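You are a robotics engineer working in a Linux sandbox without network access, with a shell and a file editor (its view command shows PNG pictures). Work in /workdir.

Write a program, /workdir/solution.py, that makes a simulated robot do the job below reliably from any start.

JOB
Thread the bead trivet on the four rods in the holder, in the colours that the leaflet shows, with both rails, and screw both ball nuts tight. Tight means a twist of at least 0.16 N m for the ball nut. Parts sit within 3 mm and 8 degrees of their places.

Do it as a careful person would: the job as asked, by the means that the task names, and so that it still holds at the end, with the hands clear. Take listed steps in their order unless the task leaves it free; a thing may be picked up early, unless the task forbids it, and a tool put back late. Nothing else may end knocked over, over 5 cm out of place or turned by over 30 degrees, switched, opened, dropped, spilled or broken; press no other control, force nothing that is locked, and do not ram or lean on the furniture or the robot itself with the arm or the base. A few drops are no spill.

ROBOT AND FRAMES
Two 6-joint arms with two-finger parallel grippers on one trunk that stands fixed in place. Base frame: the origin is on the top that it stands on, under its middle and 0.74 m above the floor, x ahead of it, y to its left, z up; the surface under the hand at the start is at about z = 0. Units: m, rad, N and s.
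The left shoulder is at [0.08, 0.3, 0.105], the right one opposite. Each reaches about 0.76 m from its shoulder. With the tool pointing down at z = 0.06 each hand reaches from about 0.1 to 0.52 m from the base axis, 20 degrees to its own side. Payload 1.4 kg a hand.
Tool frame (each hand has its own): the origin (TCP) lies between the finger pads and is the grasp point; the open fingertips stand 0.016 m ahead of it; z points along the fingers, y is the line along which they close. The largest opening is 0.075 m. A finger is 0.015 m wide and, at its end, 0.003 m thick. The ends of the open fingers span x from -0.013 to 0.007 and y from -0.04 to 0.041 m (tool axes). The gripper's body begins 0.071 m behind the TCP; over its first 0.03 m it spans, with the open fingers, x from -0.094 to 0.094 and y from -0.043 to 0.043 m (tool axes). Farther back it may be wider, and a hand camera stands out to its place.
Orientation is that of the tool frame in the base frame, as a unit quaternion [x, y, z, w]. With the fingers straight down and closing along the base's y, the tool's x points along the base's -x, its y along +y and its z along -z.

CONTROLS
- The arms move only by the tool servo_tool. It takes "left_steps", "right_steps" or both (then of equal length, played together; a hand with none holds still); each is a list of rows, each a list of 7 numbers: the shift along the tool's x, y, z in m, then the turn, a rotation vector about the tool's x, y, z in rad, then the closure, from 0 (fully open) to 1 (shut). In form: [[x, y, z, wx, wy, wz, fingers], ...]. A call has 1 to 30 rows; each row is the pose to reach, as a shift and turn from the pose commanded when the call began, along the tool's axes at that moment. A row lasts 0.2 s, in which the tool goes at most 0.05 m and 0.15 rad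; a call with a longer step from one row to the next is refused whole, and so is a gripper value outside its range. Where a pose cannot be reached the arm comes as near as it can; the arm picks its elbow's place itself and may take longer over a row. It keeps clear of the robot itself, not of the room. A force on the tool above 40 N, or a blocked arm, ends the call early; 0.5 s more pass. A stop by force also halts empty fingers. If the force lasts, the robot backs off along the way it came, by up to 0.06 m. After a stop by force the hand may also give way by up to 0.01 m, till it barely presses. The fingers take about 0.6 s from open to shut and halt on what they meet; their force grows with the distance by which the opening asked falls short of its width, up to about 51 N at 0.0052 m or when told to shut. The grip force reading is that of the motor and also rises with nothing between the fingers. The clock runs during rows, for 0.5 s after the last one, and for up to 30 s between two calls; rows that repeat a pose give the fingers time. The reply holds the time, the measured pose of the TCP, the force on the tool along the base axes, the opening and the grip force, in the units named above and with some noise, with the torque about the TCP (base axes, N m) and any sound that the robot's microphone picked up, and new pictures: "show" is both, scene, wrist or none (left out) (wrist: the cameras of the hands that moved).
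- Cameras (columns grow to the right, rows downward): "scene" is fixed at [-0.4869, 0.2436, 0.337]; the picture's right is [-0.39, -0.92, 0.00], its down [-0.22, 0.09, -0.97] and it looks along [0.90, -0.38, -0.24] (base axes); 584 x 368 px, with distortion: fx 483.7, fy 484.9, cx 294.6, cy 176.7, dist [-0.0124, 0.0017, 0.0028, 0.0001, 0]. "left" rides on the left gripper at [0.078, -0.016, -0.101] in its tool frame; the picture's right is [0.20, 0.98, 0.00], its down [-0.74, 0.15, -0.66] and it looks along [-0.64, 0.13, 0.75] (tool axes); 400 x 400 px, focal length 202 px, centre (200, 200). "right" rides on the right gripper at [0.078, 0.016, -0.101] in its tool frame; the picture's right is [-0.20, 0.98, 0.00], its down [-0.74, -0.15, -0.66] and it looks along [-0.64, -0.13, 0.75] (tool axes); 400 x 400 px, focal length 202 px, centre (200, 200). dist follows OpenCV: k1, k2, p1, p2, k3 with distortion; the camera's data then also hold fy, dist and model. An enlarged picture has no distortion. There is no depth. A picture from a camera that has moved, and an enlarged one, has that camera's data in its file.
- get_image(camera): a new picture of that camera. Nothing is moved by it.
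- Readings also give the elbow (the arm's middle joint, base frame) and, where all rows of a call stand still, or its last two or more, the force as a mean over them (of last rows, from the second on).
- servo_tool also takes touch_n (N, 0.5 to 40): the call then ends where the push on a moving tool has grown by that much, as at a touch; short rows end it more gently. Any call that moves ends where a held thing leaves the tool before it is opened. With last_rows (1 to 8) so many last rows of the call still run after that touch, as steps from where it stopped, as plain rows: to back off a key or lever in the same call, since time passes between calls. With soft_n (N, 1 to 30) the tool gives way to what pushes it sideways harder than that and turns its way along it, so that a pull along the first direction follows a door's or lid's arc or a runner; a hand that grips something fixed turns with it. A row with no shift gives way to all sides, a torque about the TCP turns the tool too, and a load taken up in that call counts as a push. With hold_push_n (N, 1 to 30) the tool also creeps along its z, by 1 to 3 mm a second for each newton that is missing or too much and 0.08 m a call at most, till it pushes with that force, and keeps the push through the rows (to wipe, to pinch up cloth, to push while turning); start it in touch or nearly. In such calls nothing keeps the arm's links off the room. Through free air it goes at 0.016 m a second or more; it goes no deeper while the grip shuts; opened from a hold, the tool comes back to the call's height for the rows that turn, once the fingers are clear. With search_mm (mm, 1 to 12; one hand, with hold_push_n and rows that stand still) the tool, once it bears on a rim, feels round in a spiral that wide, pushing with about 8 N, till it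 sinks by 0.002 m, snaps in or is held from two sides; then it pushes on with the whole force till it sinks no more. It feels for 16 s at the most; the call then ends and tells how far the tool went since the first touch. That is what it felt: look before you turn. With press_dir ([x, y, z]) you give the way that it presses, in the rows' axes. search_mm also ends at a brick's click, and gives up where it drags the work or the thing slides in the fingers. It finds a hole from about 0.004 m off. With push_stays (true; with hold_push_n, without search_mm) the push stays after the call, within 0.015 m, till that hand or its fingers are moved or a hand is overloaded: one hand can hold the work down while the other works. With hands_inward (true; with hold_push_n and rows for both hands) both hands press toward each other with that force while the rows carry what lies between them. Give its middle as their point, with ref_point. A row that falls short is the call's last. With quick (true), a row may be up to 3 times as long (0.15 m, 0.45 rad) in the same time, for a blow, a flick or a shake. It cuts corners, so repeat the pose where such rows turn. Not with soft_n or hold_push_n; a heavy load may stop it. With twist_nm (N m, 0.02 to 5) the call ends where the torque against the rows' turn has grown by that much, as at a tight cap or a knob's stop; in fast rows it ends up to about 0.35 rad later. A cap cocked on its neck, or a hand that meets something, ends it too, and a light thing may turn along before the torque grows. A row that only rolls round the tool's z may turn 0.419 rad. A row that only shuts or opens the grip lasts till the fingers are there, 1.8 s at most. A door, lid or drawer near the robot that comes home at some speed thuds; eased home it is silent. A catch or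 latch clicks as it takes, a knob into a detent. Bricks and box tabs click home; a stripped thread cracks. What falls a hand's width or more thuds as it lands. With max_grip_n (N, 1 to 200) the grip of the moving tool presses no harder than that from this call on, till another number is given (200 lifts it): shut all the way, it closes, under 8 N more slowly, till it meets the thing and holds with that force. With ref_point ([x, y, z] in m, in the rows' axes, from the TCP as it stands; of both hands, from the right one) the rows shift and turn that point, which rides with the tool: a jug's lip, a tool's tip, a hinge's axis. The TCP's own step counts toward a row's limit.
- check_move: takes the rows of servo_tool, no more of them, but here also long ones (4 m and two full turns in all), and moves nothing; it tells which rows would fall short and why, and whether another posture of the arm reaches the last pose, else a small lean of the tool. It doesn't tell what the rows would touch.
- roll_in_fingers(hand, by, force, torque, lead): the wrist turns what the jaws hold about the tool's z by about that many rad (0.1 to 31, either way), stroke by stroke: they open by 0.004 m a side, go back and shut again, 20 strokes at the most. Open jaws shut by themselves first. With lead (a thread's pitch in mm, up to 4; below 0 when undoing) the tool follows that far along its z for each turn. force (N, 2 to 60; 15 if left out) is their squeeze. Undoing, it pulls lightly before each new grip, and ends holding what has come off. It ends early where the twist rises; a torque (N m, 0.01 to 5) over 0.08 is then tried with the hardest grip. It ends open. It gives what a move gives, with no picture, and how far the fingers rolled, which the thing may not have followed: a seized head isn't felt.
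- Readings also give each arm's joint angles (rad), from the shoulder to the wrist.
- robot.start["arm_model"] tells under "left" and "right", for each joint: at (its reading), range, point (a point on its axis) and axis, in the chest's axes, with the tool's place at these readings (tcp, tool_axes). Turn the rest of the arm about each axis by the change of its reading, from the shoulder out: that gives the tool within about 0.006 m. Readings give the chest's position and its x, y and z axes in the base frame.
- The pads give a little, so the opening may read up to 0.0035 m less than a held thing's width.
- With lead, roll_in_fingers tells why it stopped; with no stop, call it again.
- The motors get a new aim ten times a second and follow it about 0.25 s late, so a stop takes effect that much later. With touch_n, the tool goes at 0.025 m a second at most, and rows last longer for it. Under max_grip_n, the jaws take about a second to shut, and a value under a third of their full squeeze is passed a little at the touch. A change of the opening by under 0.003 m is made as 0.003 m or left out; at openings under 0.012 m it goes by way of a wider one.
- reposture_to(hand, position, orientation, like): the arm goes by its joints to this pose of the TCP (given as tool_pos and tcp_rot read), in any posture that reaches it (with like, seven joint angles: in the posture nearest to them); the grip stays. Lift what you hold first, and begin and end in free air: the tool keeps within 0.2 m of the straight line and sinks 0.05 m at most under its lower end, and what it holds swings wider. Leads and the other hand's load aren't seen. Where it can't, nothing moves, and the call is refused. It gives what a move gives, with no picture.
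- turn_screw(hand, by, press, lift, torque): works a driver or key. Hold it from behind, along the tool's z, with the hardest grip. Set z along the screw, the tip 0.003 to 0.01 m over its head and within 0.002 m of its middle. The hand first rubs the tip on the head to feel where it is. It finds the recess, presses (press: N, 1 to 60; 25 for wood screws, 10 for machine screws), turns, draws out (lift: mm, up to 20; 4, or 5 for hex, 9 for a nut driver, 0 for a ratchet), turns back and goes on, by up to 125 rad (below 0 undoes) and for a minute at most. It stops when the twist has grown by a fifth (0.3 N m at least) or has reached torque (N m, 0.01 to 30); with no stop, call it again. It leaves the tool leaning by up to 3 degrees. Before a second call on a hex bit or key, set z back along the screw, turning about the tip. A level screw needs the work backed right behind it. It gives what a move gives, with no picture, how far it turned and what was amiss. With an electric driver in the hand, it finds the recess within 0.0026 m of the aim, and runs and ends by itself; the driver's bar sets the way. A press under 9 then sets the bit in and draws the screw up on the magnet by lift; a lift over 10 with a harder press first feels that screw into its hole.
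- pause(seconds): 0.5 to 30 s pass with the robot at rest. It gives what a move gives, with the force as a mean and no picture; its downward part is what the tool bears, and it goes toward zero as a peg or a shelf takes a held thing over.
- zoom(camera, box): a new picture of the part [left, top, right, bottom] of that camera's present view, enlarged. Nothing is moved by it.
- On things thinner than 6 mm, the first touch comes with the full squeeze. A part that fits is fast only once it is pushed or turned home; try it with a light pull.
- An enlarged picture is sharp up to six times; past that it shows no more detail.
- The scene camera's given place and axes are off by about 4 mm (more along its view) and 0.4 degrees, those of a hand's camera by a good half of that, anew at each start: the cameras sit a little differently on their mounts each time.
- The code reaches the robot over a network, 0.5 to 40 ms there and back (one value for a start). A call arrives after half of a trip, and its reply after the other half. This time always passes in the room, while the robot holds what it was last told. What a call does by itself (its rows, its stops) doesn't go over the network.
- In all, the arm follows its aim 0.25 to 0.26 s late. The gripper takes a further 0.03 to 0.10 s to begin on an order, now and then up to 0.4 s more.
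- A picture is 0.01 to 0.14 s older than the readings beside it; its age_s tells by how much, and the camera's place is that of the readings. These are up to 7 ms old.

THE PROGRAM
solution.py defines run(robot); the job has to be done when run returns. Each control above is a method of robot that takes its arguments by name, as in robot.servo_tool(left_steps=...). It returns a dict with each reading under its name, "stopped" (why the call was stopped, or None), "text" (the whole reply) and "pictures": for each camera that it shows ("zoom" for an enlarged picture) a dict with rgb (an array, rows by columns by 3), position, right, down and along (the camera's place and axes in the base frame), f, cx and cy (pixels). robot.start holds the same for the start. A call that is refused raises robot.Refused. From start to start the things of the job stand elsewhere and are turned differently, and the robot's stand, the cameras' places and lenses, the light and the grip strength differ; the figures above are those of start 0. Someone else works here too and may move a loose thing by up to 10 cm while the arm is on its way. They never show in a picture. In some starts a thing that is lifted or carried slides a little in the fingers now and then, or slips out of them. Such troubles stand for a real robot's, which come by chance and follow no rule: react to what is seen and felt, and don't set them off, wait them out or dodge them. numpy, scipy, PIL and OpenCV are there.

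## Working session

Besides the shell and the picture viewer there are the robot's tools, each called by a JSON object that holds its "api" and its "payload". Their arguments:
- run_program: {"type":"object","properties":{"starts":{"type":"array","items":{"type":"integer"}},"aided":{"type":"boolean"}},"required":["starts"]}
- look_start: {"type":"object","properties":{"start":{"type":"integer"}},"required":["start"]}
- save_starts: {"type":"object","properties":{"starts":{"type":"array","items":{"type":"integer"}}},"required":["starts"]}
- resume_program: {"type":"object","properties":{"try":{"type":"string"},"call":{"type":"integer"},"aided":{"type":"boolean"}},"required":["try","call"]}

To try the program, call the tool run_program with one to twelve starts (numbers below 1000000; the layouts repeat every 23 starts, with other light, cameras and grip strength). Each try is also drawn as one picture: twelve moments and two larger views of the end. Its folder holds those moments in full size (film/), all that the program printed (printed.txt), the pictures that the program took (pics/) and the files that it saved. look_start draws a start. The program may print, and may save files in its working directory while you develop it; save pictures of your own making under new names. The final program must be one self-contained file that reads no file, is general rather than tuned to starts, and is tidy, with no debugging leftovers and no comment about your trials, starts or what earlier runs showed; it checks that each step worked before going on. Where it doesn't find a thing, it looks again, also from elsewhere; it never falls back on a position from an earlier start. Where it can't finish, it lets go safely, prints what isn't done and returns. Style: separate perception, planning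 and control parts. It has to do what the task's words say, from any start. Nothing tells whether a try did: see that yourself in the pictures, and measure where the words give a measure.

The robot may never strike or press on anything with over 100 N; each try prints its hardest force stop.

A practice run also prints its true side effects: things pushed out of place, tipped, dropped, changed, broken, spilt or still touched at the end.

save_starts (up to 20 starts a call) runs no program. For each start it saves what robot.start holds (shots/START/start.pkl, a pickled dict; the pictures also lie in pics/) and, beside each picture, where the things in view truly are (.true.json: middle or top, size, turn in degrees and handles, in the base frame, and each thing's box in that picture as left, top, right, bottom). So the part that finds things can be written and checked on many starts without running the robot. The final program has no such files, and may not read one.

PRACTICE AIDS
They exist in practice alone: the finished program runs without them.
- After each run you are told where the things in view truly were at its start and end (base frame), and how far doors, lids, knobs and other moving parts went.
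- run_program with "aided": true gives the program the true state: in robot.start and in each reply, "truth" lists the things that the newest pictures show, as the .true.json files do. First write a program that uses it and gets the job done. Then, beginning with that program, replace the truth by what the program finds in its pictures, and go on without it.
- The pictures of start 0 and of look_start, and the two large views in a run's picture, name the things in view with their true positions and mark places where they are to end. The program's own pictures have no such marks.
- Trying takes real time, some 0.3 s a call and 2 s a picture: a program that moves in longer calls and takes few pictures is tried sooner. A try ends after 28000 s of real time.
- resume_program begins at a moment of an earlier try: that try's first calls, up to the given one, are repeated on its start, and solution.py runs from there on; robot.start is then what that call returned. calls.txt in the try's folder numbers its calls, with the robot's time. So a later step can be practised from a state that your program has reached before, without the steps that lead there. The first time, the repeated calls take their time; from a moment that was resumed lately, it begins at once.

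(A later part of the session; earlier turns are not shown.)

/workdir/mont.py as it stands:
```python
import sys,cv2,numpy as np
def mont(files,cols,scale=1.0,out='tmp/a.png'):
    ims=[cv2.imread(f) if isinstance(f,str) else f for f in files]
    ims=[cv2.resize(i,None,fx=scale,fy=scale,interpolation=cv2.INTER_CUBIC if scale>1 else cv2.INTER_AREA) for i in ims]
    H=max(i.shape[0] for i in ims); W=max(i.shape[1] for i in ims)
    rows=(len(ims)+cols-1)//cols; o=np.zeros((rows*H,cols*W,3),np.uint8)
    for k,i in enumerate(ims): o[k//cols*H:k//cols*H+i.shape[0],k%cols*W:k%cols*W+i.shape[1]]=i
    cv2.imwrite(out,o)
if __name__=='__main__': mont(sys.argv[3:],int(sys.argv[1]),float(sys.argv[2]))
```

```bash
cd /workdir && cat src/28_edges.py dev/rec.py dev/lib.py exp/n3.py exp/f3.py
```

```text
# ---------------------------------------------------------------- exact poses from edges
# An edge point is a row of seven numbers: its place, the edge's direction and how far it is trusted.

def line(start, end, count, trust=1.0):
    start, end = np.array(start, float), np.array(end, float)
    shares = (np.arange(count)[:, None] + 0.5) / count
    return np.c_[start + shares * (end - start), np.tile(unit(end - start), (count, 1)), np.full(count, trust)]


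def loop(points, trust=1.0):
    return np.c_[points, unit(np.roll(points, -1, 0) - np.roll(points, 1, 0)), np.full(len(points), trust)]


def circle(middle, radius, count):
    return loop(middle + radius * np.c_[ring(count), np.zeros(count)])


def rim(size, height, spacing, eye=None, near=False):
    """The level edges of a box at one height: all four, or only those near or far from the eye."""
    edges = [np.zeros((0, 7))]
    for axis, sign in ((0, -1), (0, 1), (1, -1), (1, 1)):
        middle, run = np.array([0.0, 0.0, height]), np.eye(3)[1 - axis] * (size[1 - axis] / 2 - 0.002)
        middle[axis] = sign * size[axis] / 2
        if eye is None or (sign * eye[axis] > size[axis] / 2) == near:
            edges.append(line(middle - run, middle + run, max(5, int(size[1 - axis] / spacing))))
    return np.vstack(edges)


def ball_edges(kind, eye, count=72):
    """The outline of a bead or nut: a ball, a little drawn out along its hole and flat at the ends."""
    middle, radius = middle_of(kind), width_of(kind) / 2
    stretch = np.array([1.0, 1.0, stretch_of(kind)])
    sight = (eye - middle) / stretch
    share = radius / np.linalg.norm(sight)
    first = unit(np.cross(sight, [1e-3, 0.0, 1.0]))
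    spokes = ring(count) @ np.array([first, np.cross(unit(sight), first)])
    points = radius * (share * unit(sight) + np.sqrt(max(1 - share ** 2, 0.0)) * spokes)
    height = np.clip(points[:, 2], -middle[2] / stretch[2], (height_of(kind) - middle[2]) / stretch[2])
    across = unit(points[:, :2]) * np.sqrt(np.maximum(radius ** 2 - height ** 2, 0.0))[:, None]
    return loop(middle + np.c_[across, height] * stretch)


def rail_edges(eye):
    holes = [circle([x, 0, RAIL[2]], RAIL_HOLE, 12) for x in ROD_TIPS[:, 0]]
    return np.vstack([rim(RAIL, RAIL[2], 0.004), rim(RAIL, 0.0, 0.008, eye, near=True)] + holes)


def part_edges(kind, eye):
    return rail_edges(eye) if kind == "rail" else ball_edges(kind, eye)


def leaflet_edges(_eye):
    c = leaflet_corners()
    return np.vstack([line(c[0], c[1], 30), line(c[0], c[2], 20), line(c[1], c[3], 20), line(c[2], c[3], 20)])


def holder_edges(stack, eye):
    """The edges of the holder, its rods and the parts on them that show from the eye's place."""
    edges = [rim(PLATE, PLATE[2], 0.006, eye), rim(PLATE, PLATE_FOOT, 0.006, eye, near=True),
             rim(RAIL, SOCKET[2], 0.006)]
    edges += [circle(SCREW * [sign, 1, 1], SCREW_RADIUS, 12) for sign in (-1, 1)]
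    for tip in ROD_TIPS:
        away = unit((tip - eye) * [1, 1, 0])
        for side in np.outer([-1, 1], np.cross(UP, away)) * ROD_RADIUS:
            edges.append(line(tip + side - 0.003 * UP, tip + side - 0.033 * UP, 10))
            edges.append(line(tip + side - 0.033 * UP, tip * [1, 1, 0] + side + 0.03 * UP, 12, 0.7))
        top = circle(tip, TIP_RADIUS, 24)
        edges.append(top[(top[:, :3] - tip) @ away > 0.7 * TIP_RADIUS])
    for part in stack:
        own = eye - part.place
        loose = rim(RAIL, RAIL[2], 0.006) if part.kind == "rail" else ball_edges(part.kind, own, 16)
        edges.append(np.c_[loose[:, :3] + part.place, loose[:, 3:6], np.full(len(loose), 0.15)])
    edges = np.vstack(edges)
    return edges[~hidden(stack, edges[:, :3], eye)]


def hidden(stack, points, eye):
    """Which points of the holder's frame lie behind or inside its rods, its socket or the stack."""
    sight, slack = eye - points, 0.0003
    covered = behind_box(points, sight, box_corners(SOCKET - 2 * slack))
    for tip in ROD_TIPS:
        share = np.clip(((tip - points) * sight)[:, :2].sum(1) / (sight[:, :2] ** 2).sum(1), 0, 1)
        nearest = points + share[:, None] * sight - tip
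        covered |= (np.hypot(*nearest[:, :2].T) < ROD_RADIUS - slack) & (nearest[:, 2] < -slack)
    for part in stack:
        if part.kind == "rail":
            covered |= behind_box(points, sight, box_corners(RAIL - 2 * slack, slack) + part.place)
        else:
            covered |= behind_ball(points, sight, part.middle, width_of(part.kind) / 2 - slack)
    return covered


def behind_ball(points, sight, middle, radius):
    share = np.clip(((middle - points) * sight).sum(1) / (sight ** 2).sum(1), 0, 1)
    return np.linalg.norm(points + share[:, None] * sight - middle, axis=1) < radius


def behind_box(points, sight, box):
    shares = (np.array([box.min(0), box.max(0)])[:, None] - points) / np.where(sight == 0, 1e-9, sight)
    return np.maximum(shares.min(0).max(1), 0) < np.minimum(shares.max(0).min(1), 1)


def edge_profiles(view, pose, edges, reach):
    """For each visible edge point: edge strength across it, its motion in pixels per twist, its trust."""
    placed = inverse(view.pose) @ pose
    points, tangents = edges[:, :3], edges[:, 3:6]
    pixels = view.pixels(carry(placed, points))
    along = unit(view.pixels(carry(placed, points + 1e-4 * tangents)) - pixels)
    normals = along[:, ::-1] * [1, -1]
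    moved = view.pixels(carry(np.array([nudged(placed, 1e-5 * axis) for axis in np.eye(6)]), points))
    motion = np.einsum("kni,ni->nk", moved - pixels, normals) / 1e-5
    seen = view.shows(pixels) & (carry(placed, points)[:, 2] > 0.02)
    offsets = np.arange(-reach * 3, reach * 3 + 1) / 3
    probes = pixels[seen, None] + offsets[:, None] * normals[seen, None]
    colours = np.array([view.sample(view.lab, probes + k * along[seen, None]) for k in (-2, -1, 0, 1, 2)])
    across = np.linalg.norm(ndimage.gaussian_filter1d(colours.mean(0), 1.8, 1, 1, mode="nearest"), axis=2) * 3
    lengthwise = np.linalg.norm(ndimage.gaussian_filter1d(colours[4] - colours[0], 1.8, 1), axis=2) / 4
    return np.maximum(across - lengthwise, 0) * view.shows(probes), motion[seen], edges[seen, 6]


@dataclass
class Fit:
    """A fitted pose, the share of its visible edges that were found, their number and its covariance."""
    pose: np.ndarray
    support: float
    count: int
    covariance: np.ndarray

    def doubt(self, point):
        """How far off a point of the body may be."""
        motion = np.hstack([np.cross(point, np.eye(3)), np.eye(3)])
        return np.sqrt(np.linalg.eigvalsh(motion @ self.covariance @ motion.T).max())


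def fit_edges(views, edges, pose, spread):
    """Fits a body's pose to its edges in the views; spread is how far off it may be, as twists."""
    def profiles(reach):
        now = nudged(pose, scale @ state)
        parts = [edge_profiles(v, now, edges(carry(inverse(now), v.pose[:3, 3])), reach) for v in views]
        strength, motion, trust = (np.concatenate(column) for column in zip(*parts))
        return strength, motion @ scale, trust

    scale = spread if np.ndim(spread) == 2 else np.diag(spread)[:, np.nonzero(spread)[0]]
    random, state = np.random.default_rng(0), np.zeros(scale.shape[1])
    for width in (1.2, 0.4):
        strength, motion, trust = profiles(40)
        if len(motion) < 12:
            return Fit(pose, 0.0, 0, scale @ scale.T)
        votes = np.sqrt(np.minimum(strength, 12.0))
        middle, cloud = np.zeros_like(state), width * np.eye(len(state))
        for blur in (9.0, 6.0, 4.0, 3.0, 2.0, 1.0):
            tries = middle + random.standard_normal((1500, len(state))) @ cloud
            tries[0] = middle
            cells = np.clip(np.round(tries @ motion.T * 3).astype(int) + 120, 0, 240)
            score = ndimage.gaussian_filter1d(votes, blur, 1)[np.arange(len(motion)), cells].mean(1)
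            best = tries[np.argsort(0.01 * ((state + tries) ** 2).sum(1) - score)[:40]]
            middle, cloud = best[:5].mean(0), np.linalg.cholesky(np.cov(best.T) + 1e-6 * np.eye(len(state))).T
        state = state + middle
    for reach in (9, 6, 5):
        strength, motion, trust = profiles(4)
        offsets, height = crest(strength, 12, reach)
        offsets, step = offsets / 3, np.zeros_like(state)
        sharp = trust * np.minimum(height / 3.0, 1.0) * (np.abs(offsets) < (reach - 1) / 3)
        for _ in range(4):
            weights = sharp / (1 + ((offsets - motion @ step) / 0.6) ** 2) / 0.6 ** 2
            normal = motion.T @ (motion * weights[:, None]) + np.eye(len(state))
            step = np.linalg.solve(normal, motion.T @ (weights * offsets) - state)
        state = state + step
    found = (height > 1.0) & (np.abs(offsets - motion @ step) < 0.9)
    return Fit(nudged(pose, scale @ state), trust @ found / max(trust.sum(), 1.0), len(motion),
               scale @ np.linalg.inv(normal) @ scale.T)


# ---------------------------------------------------------------- dev only
import pickle as _pickle, time as _time, traceback as _tb, os as _os
np.set_printoptions(precision=1, suppress=True, linewidth=170)
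_LOG = open('log.txt', 'w'); _REC = [None]
def note(*words):
    words = [np.round(w * 1e3) if isinstance(w, np.ndarray) and w.shape == (3,) and 0 < np.abs(w).max() < 0.8 and words[0] in ('==', 'new') else w for w in words]
    print(_REC[0].n if _REC[0] else '', *words, file=_LOG, flush=True)
    if words[0] == '!!': print(_REC[0].n if _REC[0] else '', *words)
class Recorder:
    def __init__(self, robot, n=0):
        self._r = robot; self.start = robot.start; self.Refused = robot.Refused; self.n = n; _REC[0] = self
        self._f = open('rec.pkl', 'wb'); _pickle.dump(dict(robot.start, first_call=n), self._f); self._f.flush()
    def __getattr__(self, name):
        def call(**kw):
            try:
                r = getattr(self._r, name)(**kw)
            except self.Refused as e:
                self.n += 1; _pickle.dump((name, kw, str(e)), self._f); self._f.flush(); raise
            self.n += 1; self.last = r
            if 'heard' in r['text']: note('heard', r['text'].split('heard')[1][:30].strip())
            s = dict(r); s['pictures'] = {k: dict(p, rgb=cv2.imencode('.png', p['rgb'])[1]) for k, p in r.get('pictures', {}).items()}
            _pickle.dump((name, kw, s), self._f); self._f.flush()
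            return r
        return call
def _plain(x):
    if isinstance(x, Arm): return ('Arm', {k: _plain(v) for k, v in x.__dict__.items() if k not in ('robot', 'chain')})
    if type(x).__name__ in ('Part', 'Scene', 'Calibration', 'Chain', 'Job'): return (type(x).__name__, {k: _plain(v) for k, v in x.__dict__.items()})
    return [_plain(v) for v in x] if isinstance(x, list) else x
def _build(x):
    if isinstance(x, tuple) and len(x) == 2 and isinstance(x[1], dict):
        o = object.__new__(globals()[x[0]]); o.__dict__.update({k: _build(v) for k, v in x[1].items()})
        if x[0] == 'Arm': o.chain = o.calibration.chain
        return o
    return [_build(v) for v in x] if isinstance(x, list) else x
def checkpoint(job):
    _pickle.dump(_plain(job), open('ck_%d.pkl' % _REC[0].n, 'wb')); note('checkpoint')
def restore(robot, path):
    job = _build(_pickle.load(open(path, 'rb'))); robot = Recorder(robot, int(path.split('ck_')[1][:-4]))
    for arm in job.arms: arm.robot = robot
    return robot, job
ROWS = [['pink','purple','purple','pink'],['cream','pink','pink','cream'],'rail',['teal','cream','cream','teal'],['purple','teal','teal','purple'],'rail']
STEPS = [s for row in ROWS for s in ([('rail',[0,1,2,3])] if row == 'rail' else [(k,[i]) for i,k in enumerate(row)])]
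import glob,sys,json,time,pickle
import os
if os.path.exists("/workdir/tmp/a.png"): os.remove("/workdir/tmp/a.png")
sys.path.insert(0,'/workdir/dev')
from load import *
from mont import mont
for _f in sorted(glob.glob('/workdir/src/*.py')): exec(compile(open(_f).read(),_f,'exec'))
np.set_printoptions(precision=4,suppress=True,linewidth=170)
SURVEYS=sorted(glob.glob('/workdir/runs/009_*')+glob.glob('/workdir/runs/010_*'),key=lambda s:int(s.split('start')[1]))
def truth(start,name='trivet bead'):
    B=set()
    for f in glob.glob(f'/workdir/shots/{start%23}/pics/*.true.json'):
        for t in json.load(open(f))['things']:
            if name in t['name']: B.add(tuple(t['centre'])+(t['yaw'],))
    return np.array(sorted(B)).reshape(-1,4)
def cals(s):
    out={}
    for side in ['left','right']:
        T=frame(Rotation.from_quat(s[side+'_tcp_rot']).as_matrix(),s[side+'_tool_pos'])
        out[side]=Calibration(Chain(s['arm_model'][side],np.array(s['chest position'])),inverse(T)@camera_pose(s['pictures'][side]))
    return out
def survey(run):
    s,calls=load(run); C=cals(s); V={'left':[],'right':[]}
    for n,kw,r in calls:
        if n in('get_image','zoom'):
            V[kw['camera']].append(View(list(r['pictures'].values())[0],C[kw['camera']],0.075))
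    return C,V
def bgr(v,k=1): return cv2.resize((v.rgb[:,:,::-1]*255).astype(np.uint8),None,fx=k,fy=k,interpolation=cv2.INTER_CUBIC)
def drawball(im,b,k=1,col=(0,0,255),txt=None):
    uv=b.view.pixels(cone(b.ray,[b.angle],32)[0])[:,0]*k-.5
    cv2.polylines(im,[(uv*16).astype(np.int32)],True,col,1,cv2.LINE_AA,4)
    if txt: cv2.putText(im,txt,tuple(uv.max(0).astype(int)),0,0.35,(255,0,0),1)
def calibrated(run):
    C,V=survey(run); cal=pickle.load(open(run+'/cal.pkl','rb'))
    for side,c in C.items():
        c.values=cal[side]
        for v in V[side]: v.pose=c.camera(v.joints)
    return C,V
def drawedges(im,v,pose,edges,k=1,col=(0,0,255)):
    e=edges(carry(inverse(pose),v.pose[:3,3]))
    for u in v.project(carry(pose,e[:,:3]))*k-.5:
        if abs(u).max()<5000: cv2.circle(im,tuple((u*16).round().astype(int)),12,col,-1,cv2.LINE_AA,4)
def build_scene(run):
    import os
    C,V=calibrated(run); views=V['left']+V['right']
    if os.path.exists(run+'/scene.pkl'):
        H,L,P=pickle.load(open(run+'/scene.pkl','rb')); return C,V,Scene(H,L,[Part(*p) for p in P])
    L=find_standing(LEAFLET_PATTERN,views)[0][1]; H=find_standing(HOLDER_PATTERN,views)[0][1]
    for v in views: v.hide(carry(L,leaflet_corners()))
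    P=[('rail',T) for s,T in find_standing(RAIL_PATTERN,views)[:2]]
    G=group([b for v in views for b in find_balls(v) if abs(b.excess)<.15],.03)
    for k in COLOURS+('nut',):
        for g in sorted([g for g in G if g[0].kind==k],key=lambda g:-sum(b.support/b.distance**2 for b in g))[:2 if k=='nut' else 4]:
            P.append((k,frame(None,g[0].place-middle_of(k))))
    pickle.dump((H,L,P),open(run+'/scene.pkl','wb')); return C,V,Scene(H,L,[Part(*p) for p in P])
def tilt_of(g): return int(round(np.degrees(np.arctan2(inverse(g.hold)[0,2],-inverse(g.hold)[2,2]))))
class Run:
    """Views of a recorded run, with the survey's calibration."""
    def __init__(s,run):
        import os
        s.start,s.calls=load(run); s.C=cals(s.start); s.V={}; w={'left':.075,'right':.075}; s.w={}
        for i,(n,kw,r) in enumerate(s.calls):
            if not isinstance(r,dict): continue
            for k in w: w[k]=r.get(k+'_width',w[k])
            if n in('get_image','zoom') and kw['camera']!='scene': s.w[i]=w[kw['camera']]
        if os.path.exists(run+'/cal.pkl'):
            for k,v in pickle.load(open(run+'/cal.pkl','rb')).items(): s.C[k].values=v
        else:
            calibrate(list(s.C.values()),[b for i in sorted(s.w)[:20] for b in find_balls(s.view(i))]); pickle.dump({k:c.values for k,c in s.C.items()},open(run+'/cal.pkl','wb'))
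    def view(s,i):
        n,kw,r=s.calls[i]; return View(list(r['pictures'].values())[0],s.C[kw['camera']],s.w[i])
    def holder(s,run):
        if not os.path.exists(run+'/holder.pkl'):
            pickle.dump(find_standing(HOLDER_PATTERN,[s.view(i) for i in sorted(s.w)[:24]])[0][1],open(run+'/holder.pkl','wb'))
        return pickle.load(open(run+'/holder.pkl','rb'))

def _build(x):
    if isinstance(x, tuple) and len(x) == 2 and isinstance(x[1], dict):
        o = object.__new__(globals()[x[0]]); o.__dict__.update({k: _build(v) for k, v in x[1].items()})
        if x[0] == 'Arm': o.chain = o.calibration.chain
        return o
    return [_build(v) for v in x] if isinstance(x, list) else x
class Try:
    """A recorded try with the job's own calibration; calls are numbered as in log.txt."""
    def __init__(s,run,ck=None):
        s.run=run; s.start,calls=load(run); n0=s.start.get('first_call',0); s.calls={n0+1+i:c for i,c in enumerate(calls)}
        s.cks=sorted(int(f.split('ck_')[1][:-4]) for f in glob.glob(run+'/ck_*.pkl')); s.ck=ck
        s.w={}; w={'left':s.start.get('left_width',.075),'right':s.start.get('right_width',.075)}
        for i,(n,kw,r) in s.calls.items():
            if not isinstance(r,dict): continue
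            for k in w: w[k]=r.get(k+'_width',w[k])
            if n in('get_image','zoom') and kw['camera']!='scene': s.w[i]=w[kw['camera']]
    def job(s,i=10**9):
        c=[k for k in s.cks if k<=i]
        return _build(pickle.load(open(s.run+'/ck_%d.pkl'%c[-1] if c else s.ck or s.run+'/ck_%d.pkl'%s.cks[0],'rb')))
    def view(s,i,job=None):
        n,kw,r=s.calls[i]; job=job or s.job(i)
        return View(list(r['pictures'].values())[0],job.arms[kw['camera']=='right'].calibration,s.w[i])
    def joints(s,i,side):
        a=s.job(i).arms[side=='right']; a.read(s.calls[i][2]); return a.joints
def commands(T,side,first=None):
    """call -> (commanded joints per row, joints reached)"""
    job=T.job(min(T.calls)); arm=job.arms[side=='right']; out={}; P=arm.chain.forward(arm.command)
    for i,(n,kw,r) in T.calls.items():
        if not isinstance(r,dict): continue
        if n=='reposture_to' and kw['hand']==side: P=frame(Rotation.from_quat(kw['orientation']).as_matrix(),kw['position'])
        if n=='servo_tool' and side+'_steps' in kw:
            rows=np.array(kw[side+'_steps']); Ps=P@frame(rot(rows[:,3:6]),rows[:,:3]); P=Ps[-1]; arm.read(r); out[i]=(arm.chain.solve(Ps),arm.joints)
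    return out


def arc(job,arm,rod,hold):
    yaws=np.radians(np.arange(-180,180,5)); sp=job.space(arm)
    P=job.scene.holder@frame(about(2,yaws),ROD_TIPS[rod]-.002*UP)@inverse(hold)
    q=arm.calibration.joints(P); ok=arm.chain.slack(q)>.08
    ok[ok]=sp.clearance(q[ok],.044)>.002
    k=np.argmin(ok); yaws=np.r_[yaws[k:],yaws[:k]+2*np.pi]; lab,n=ndimage.label(np.roll(ok,-k))
    best=yaws[lab==1+np.argmax(np.bincount(lab)[1:])]
    return best[-1],best[0]

def swing(arm,poses,**opt):
    Q=arm.calibration.joints(poses); C=Q+arm.lead(np.diff(np.vstack([arm.joints,Q]),axis=0),0.004)
    arm.play(list(C)+[C[-1]],**opt)

def run(robot):
    robot,job=restore(robot,'/workdir/runs/015_start11/ck_766.pkl')
    arm=job.arms[0]; rod=0
    for _ in range(6):
        opts=[(o,part) for part in job.scene.loose if part.kind=='nut' for o in table_options(job.space(arm,[part]),'nut',part.pose,[g for g in grips('nut')[4:6]])]
        o,part=min(opts,key=lambda o:o[0].cost)
        try:
            job.pick(arm,part,o); break
        except Setback as e:
            note('!!',e)
            if arm.load: arm.load=None; job.scene.loose.append(part); arm.open_to(.048)
    checkpoint(job)
    a,b=arc(job,arm,rod,arm.load.pose); note('arc',np.degrees([a,b]))
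    job.line_up(arm,[rod],Option(None,job.scene.holder@frame(about(2,a-.1),ROD_TIPS[rod]),None,0))
    checkpoint(job)
    centre=job.scene.holder@frame(None,ROD_TIPS[rod])
    def state(tag):
        L=inverse(centre)@arm.tool@hold
        note(tag,L[:3,3]*1e3,'yaw %.0f'%np.degrees(heading(L[:3,0])),'F',arm.force,'T',arm.torque*100,'w %.1f g %.0f'%(arm.opening*1e3,arm.squeeze),'lag',(arm.command-arm.joints)*1e3)
    hold=arm.load.pose
    arm.dip(arm.load.place,carry(job.scene.holder,ROD_TIPS[rod])[2]-.012); state('sunk')
    job.sight_holder(arm,.002); hold=arm.load.pose; centre=job.scene.holder@frame(None,ROD_TIPS[rod]); state('seen')
    def pose(yaw,z): return centre@frame(about(2,yaw),z*UP)@inverse(hold)
    swing(arm,pose(np.linspace(a-.1,b,20)[1:],-.007)); state('turned')
    job.sight_holder(arm,.002); hold=arm.load.pose; centre=job.scene.holder@frame(None,ROD_TIPS[rod]); state('seen'); checkpoint(job)
    arm.load=None; centre=shifted(centre,-.003*UP)
    hold=inverse(frame(hand_axes(0,np.radians(20)),middle_of('nut')-hand_axes(0,np.radians(20))@[-.002,0,.008]))
    def peek():
        nonlocal centre
        v=job.close_up(arm,'nut',centre); f=fit_part([v],'nut',centre,.002)
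        v.hide(outline('nut',f.pose,v))
        r=fit_part([v],'rail',job.scene.holder@frame(None,[0,0,.124]),.0015,(.005,.005,.01))
        L=inverse(r.pose); e,cl=carry(L,v.pose[:3,3]),carry(L,carry(f.pose,middle_of('nut'))); d=unit(cl-e); ax=np.array([ROD_TIPS[rod,0],0])
        p=e+((ax-e[:2])@d[:2])/(d[:2]@d[:2])*d
        note('   peek %.2f %.2f over rail %.1f'%(f.support,r.support,(p[2]-RAIL[2])*1e3),'moved',(f.pose[:3,3]-centre[:3,3])*1e3)
        if f.support>.6: centre=f.pose
        return p[2]-RAIL[2]
    def back(tag):
        arm.open_to(.040)
        yaw=heading((inverse(centre)@arm.tool@hold)[:3,0]); n=int(abs(a-yaw)/.12)+3
        swing(arm,pose(np.linspace(yaw,a,n)[1:],0.)); state(tag)
    for k in range(21):
        back('back %d'%k)
        if k%3==0 or k>13: peek()
        arm.shut(10)
        try:
            swing(arm,pose(np.linspace(a,b,20)[1:],-.0005),twist_nm=.1); state('turned')
        except Setback as e:
            note('!!',e); state('stopped')
            if k>10: break
        centre=shifted(centre,-.00036*UP)
    checkpoint(job)
    for force in (6,10,15,22,32,50):
        back('back'); peek()
        arm.shut(force); state('shut %d'%force)
        last=a
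        for j in range(1,8):
            try: swing(arm,pose(np.linspace(last,a-.1*j,3)[1:],-.0005))
            except Setback as e: note('!!',e); break
            last=a-.1*j; state('  step %d'%j)
    back('back'); peek(); arm.glide(withdrawn(arm.tool,.04)); checkpoint(job)


def run(robot):
    robot=Recorder(robot); t=_time.time()
    job=Job(robot); job.survey(); checkpoint(job)
    for kind,rods in STEPS:
        try: job.place(kind,rods)
        except Setback as e: print(e); break
        checkpoint(job)
    print(_time.time()-t)
```

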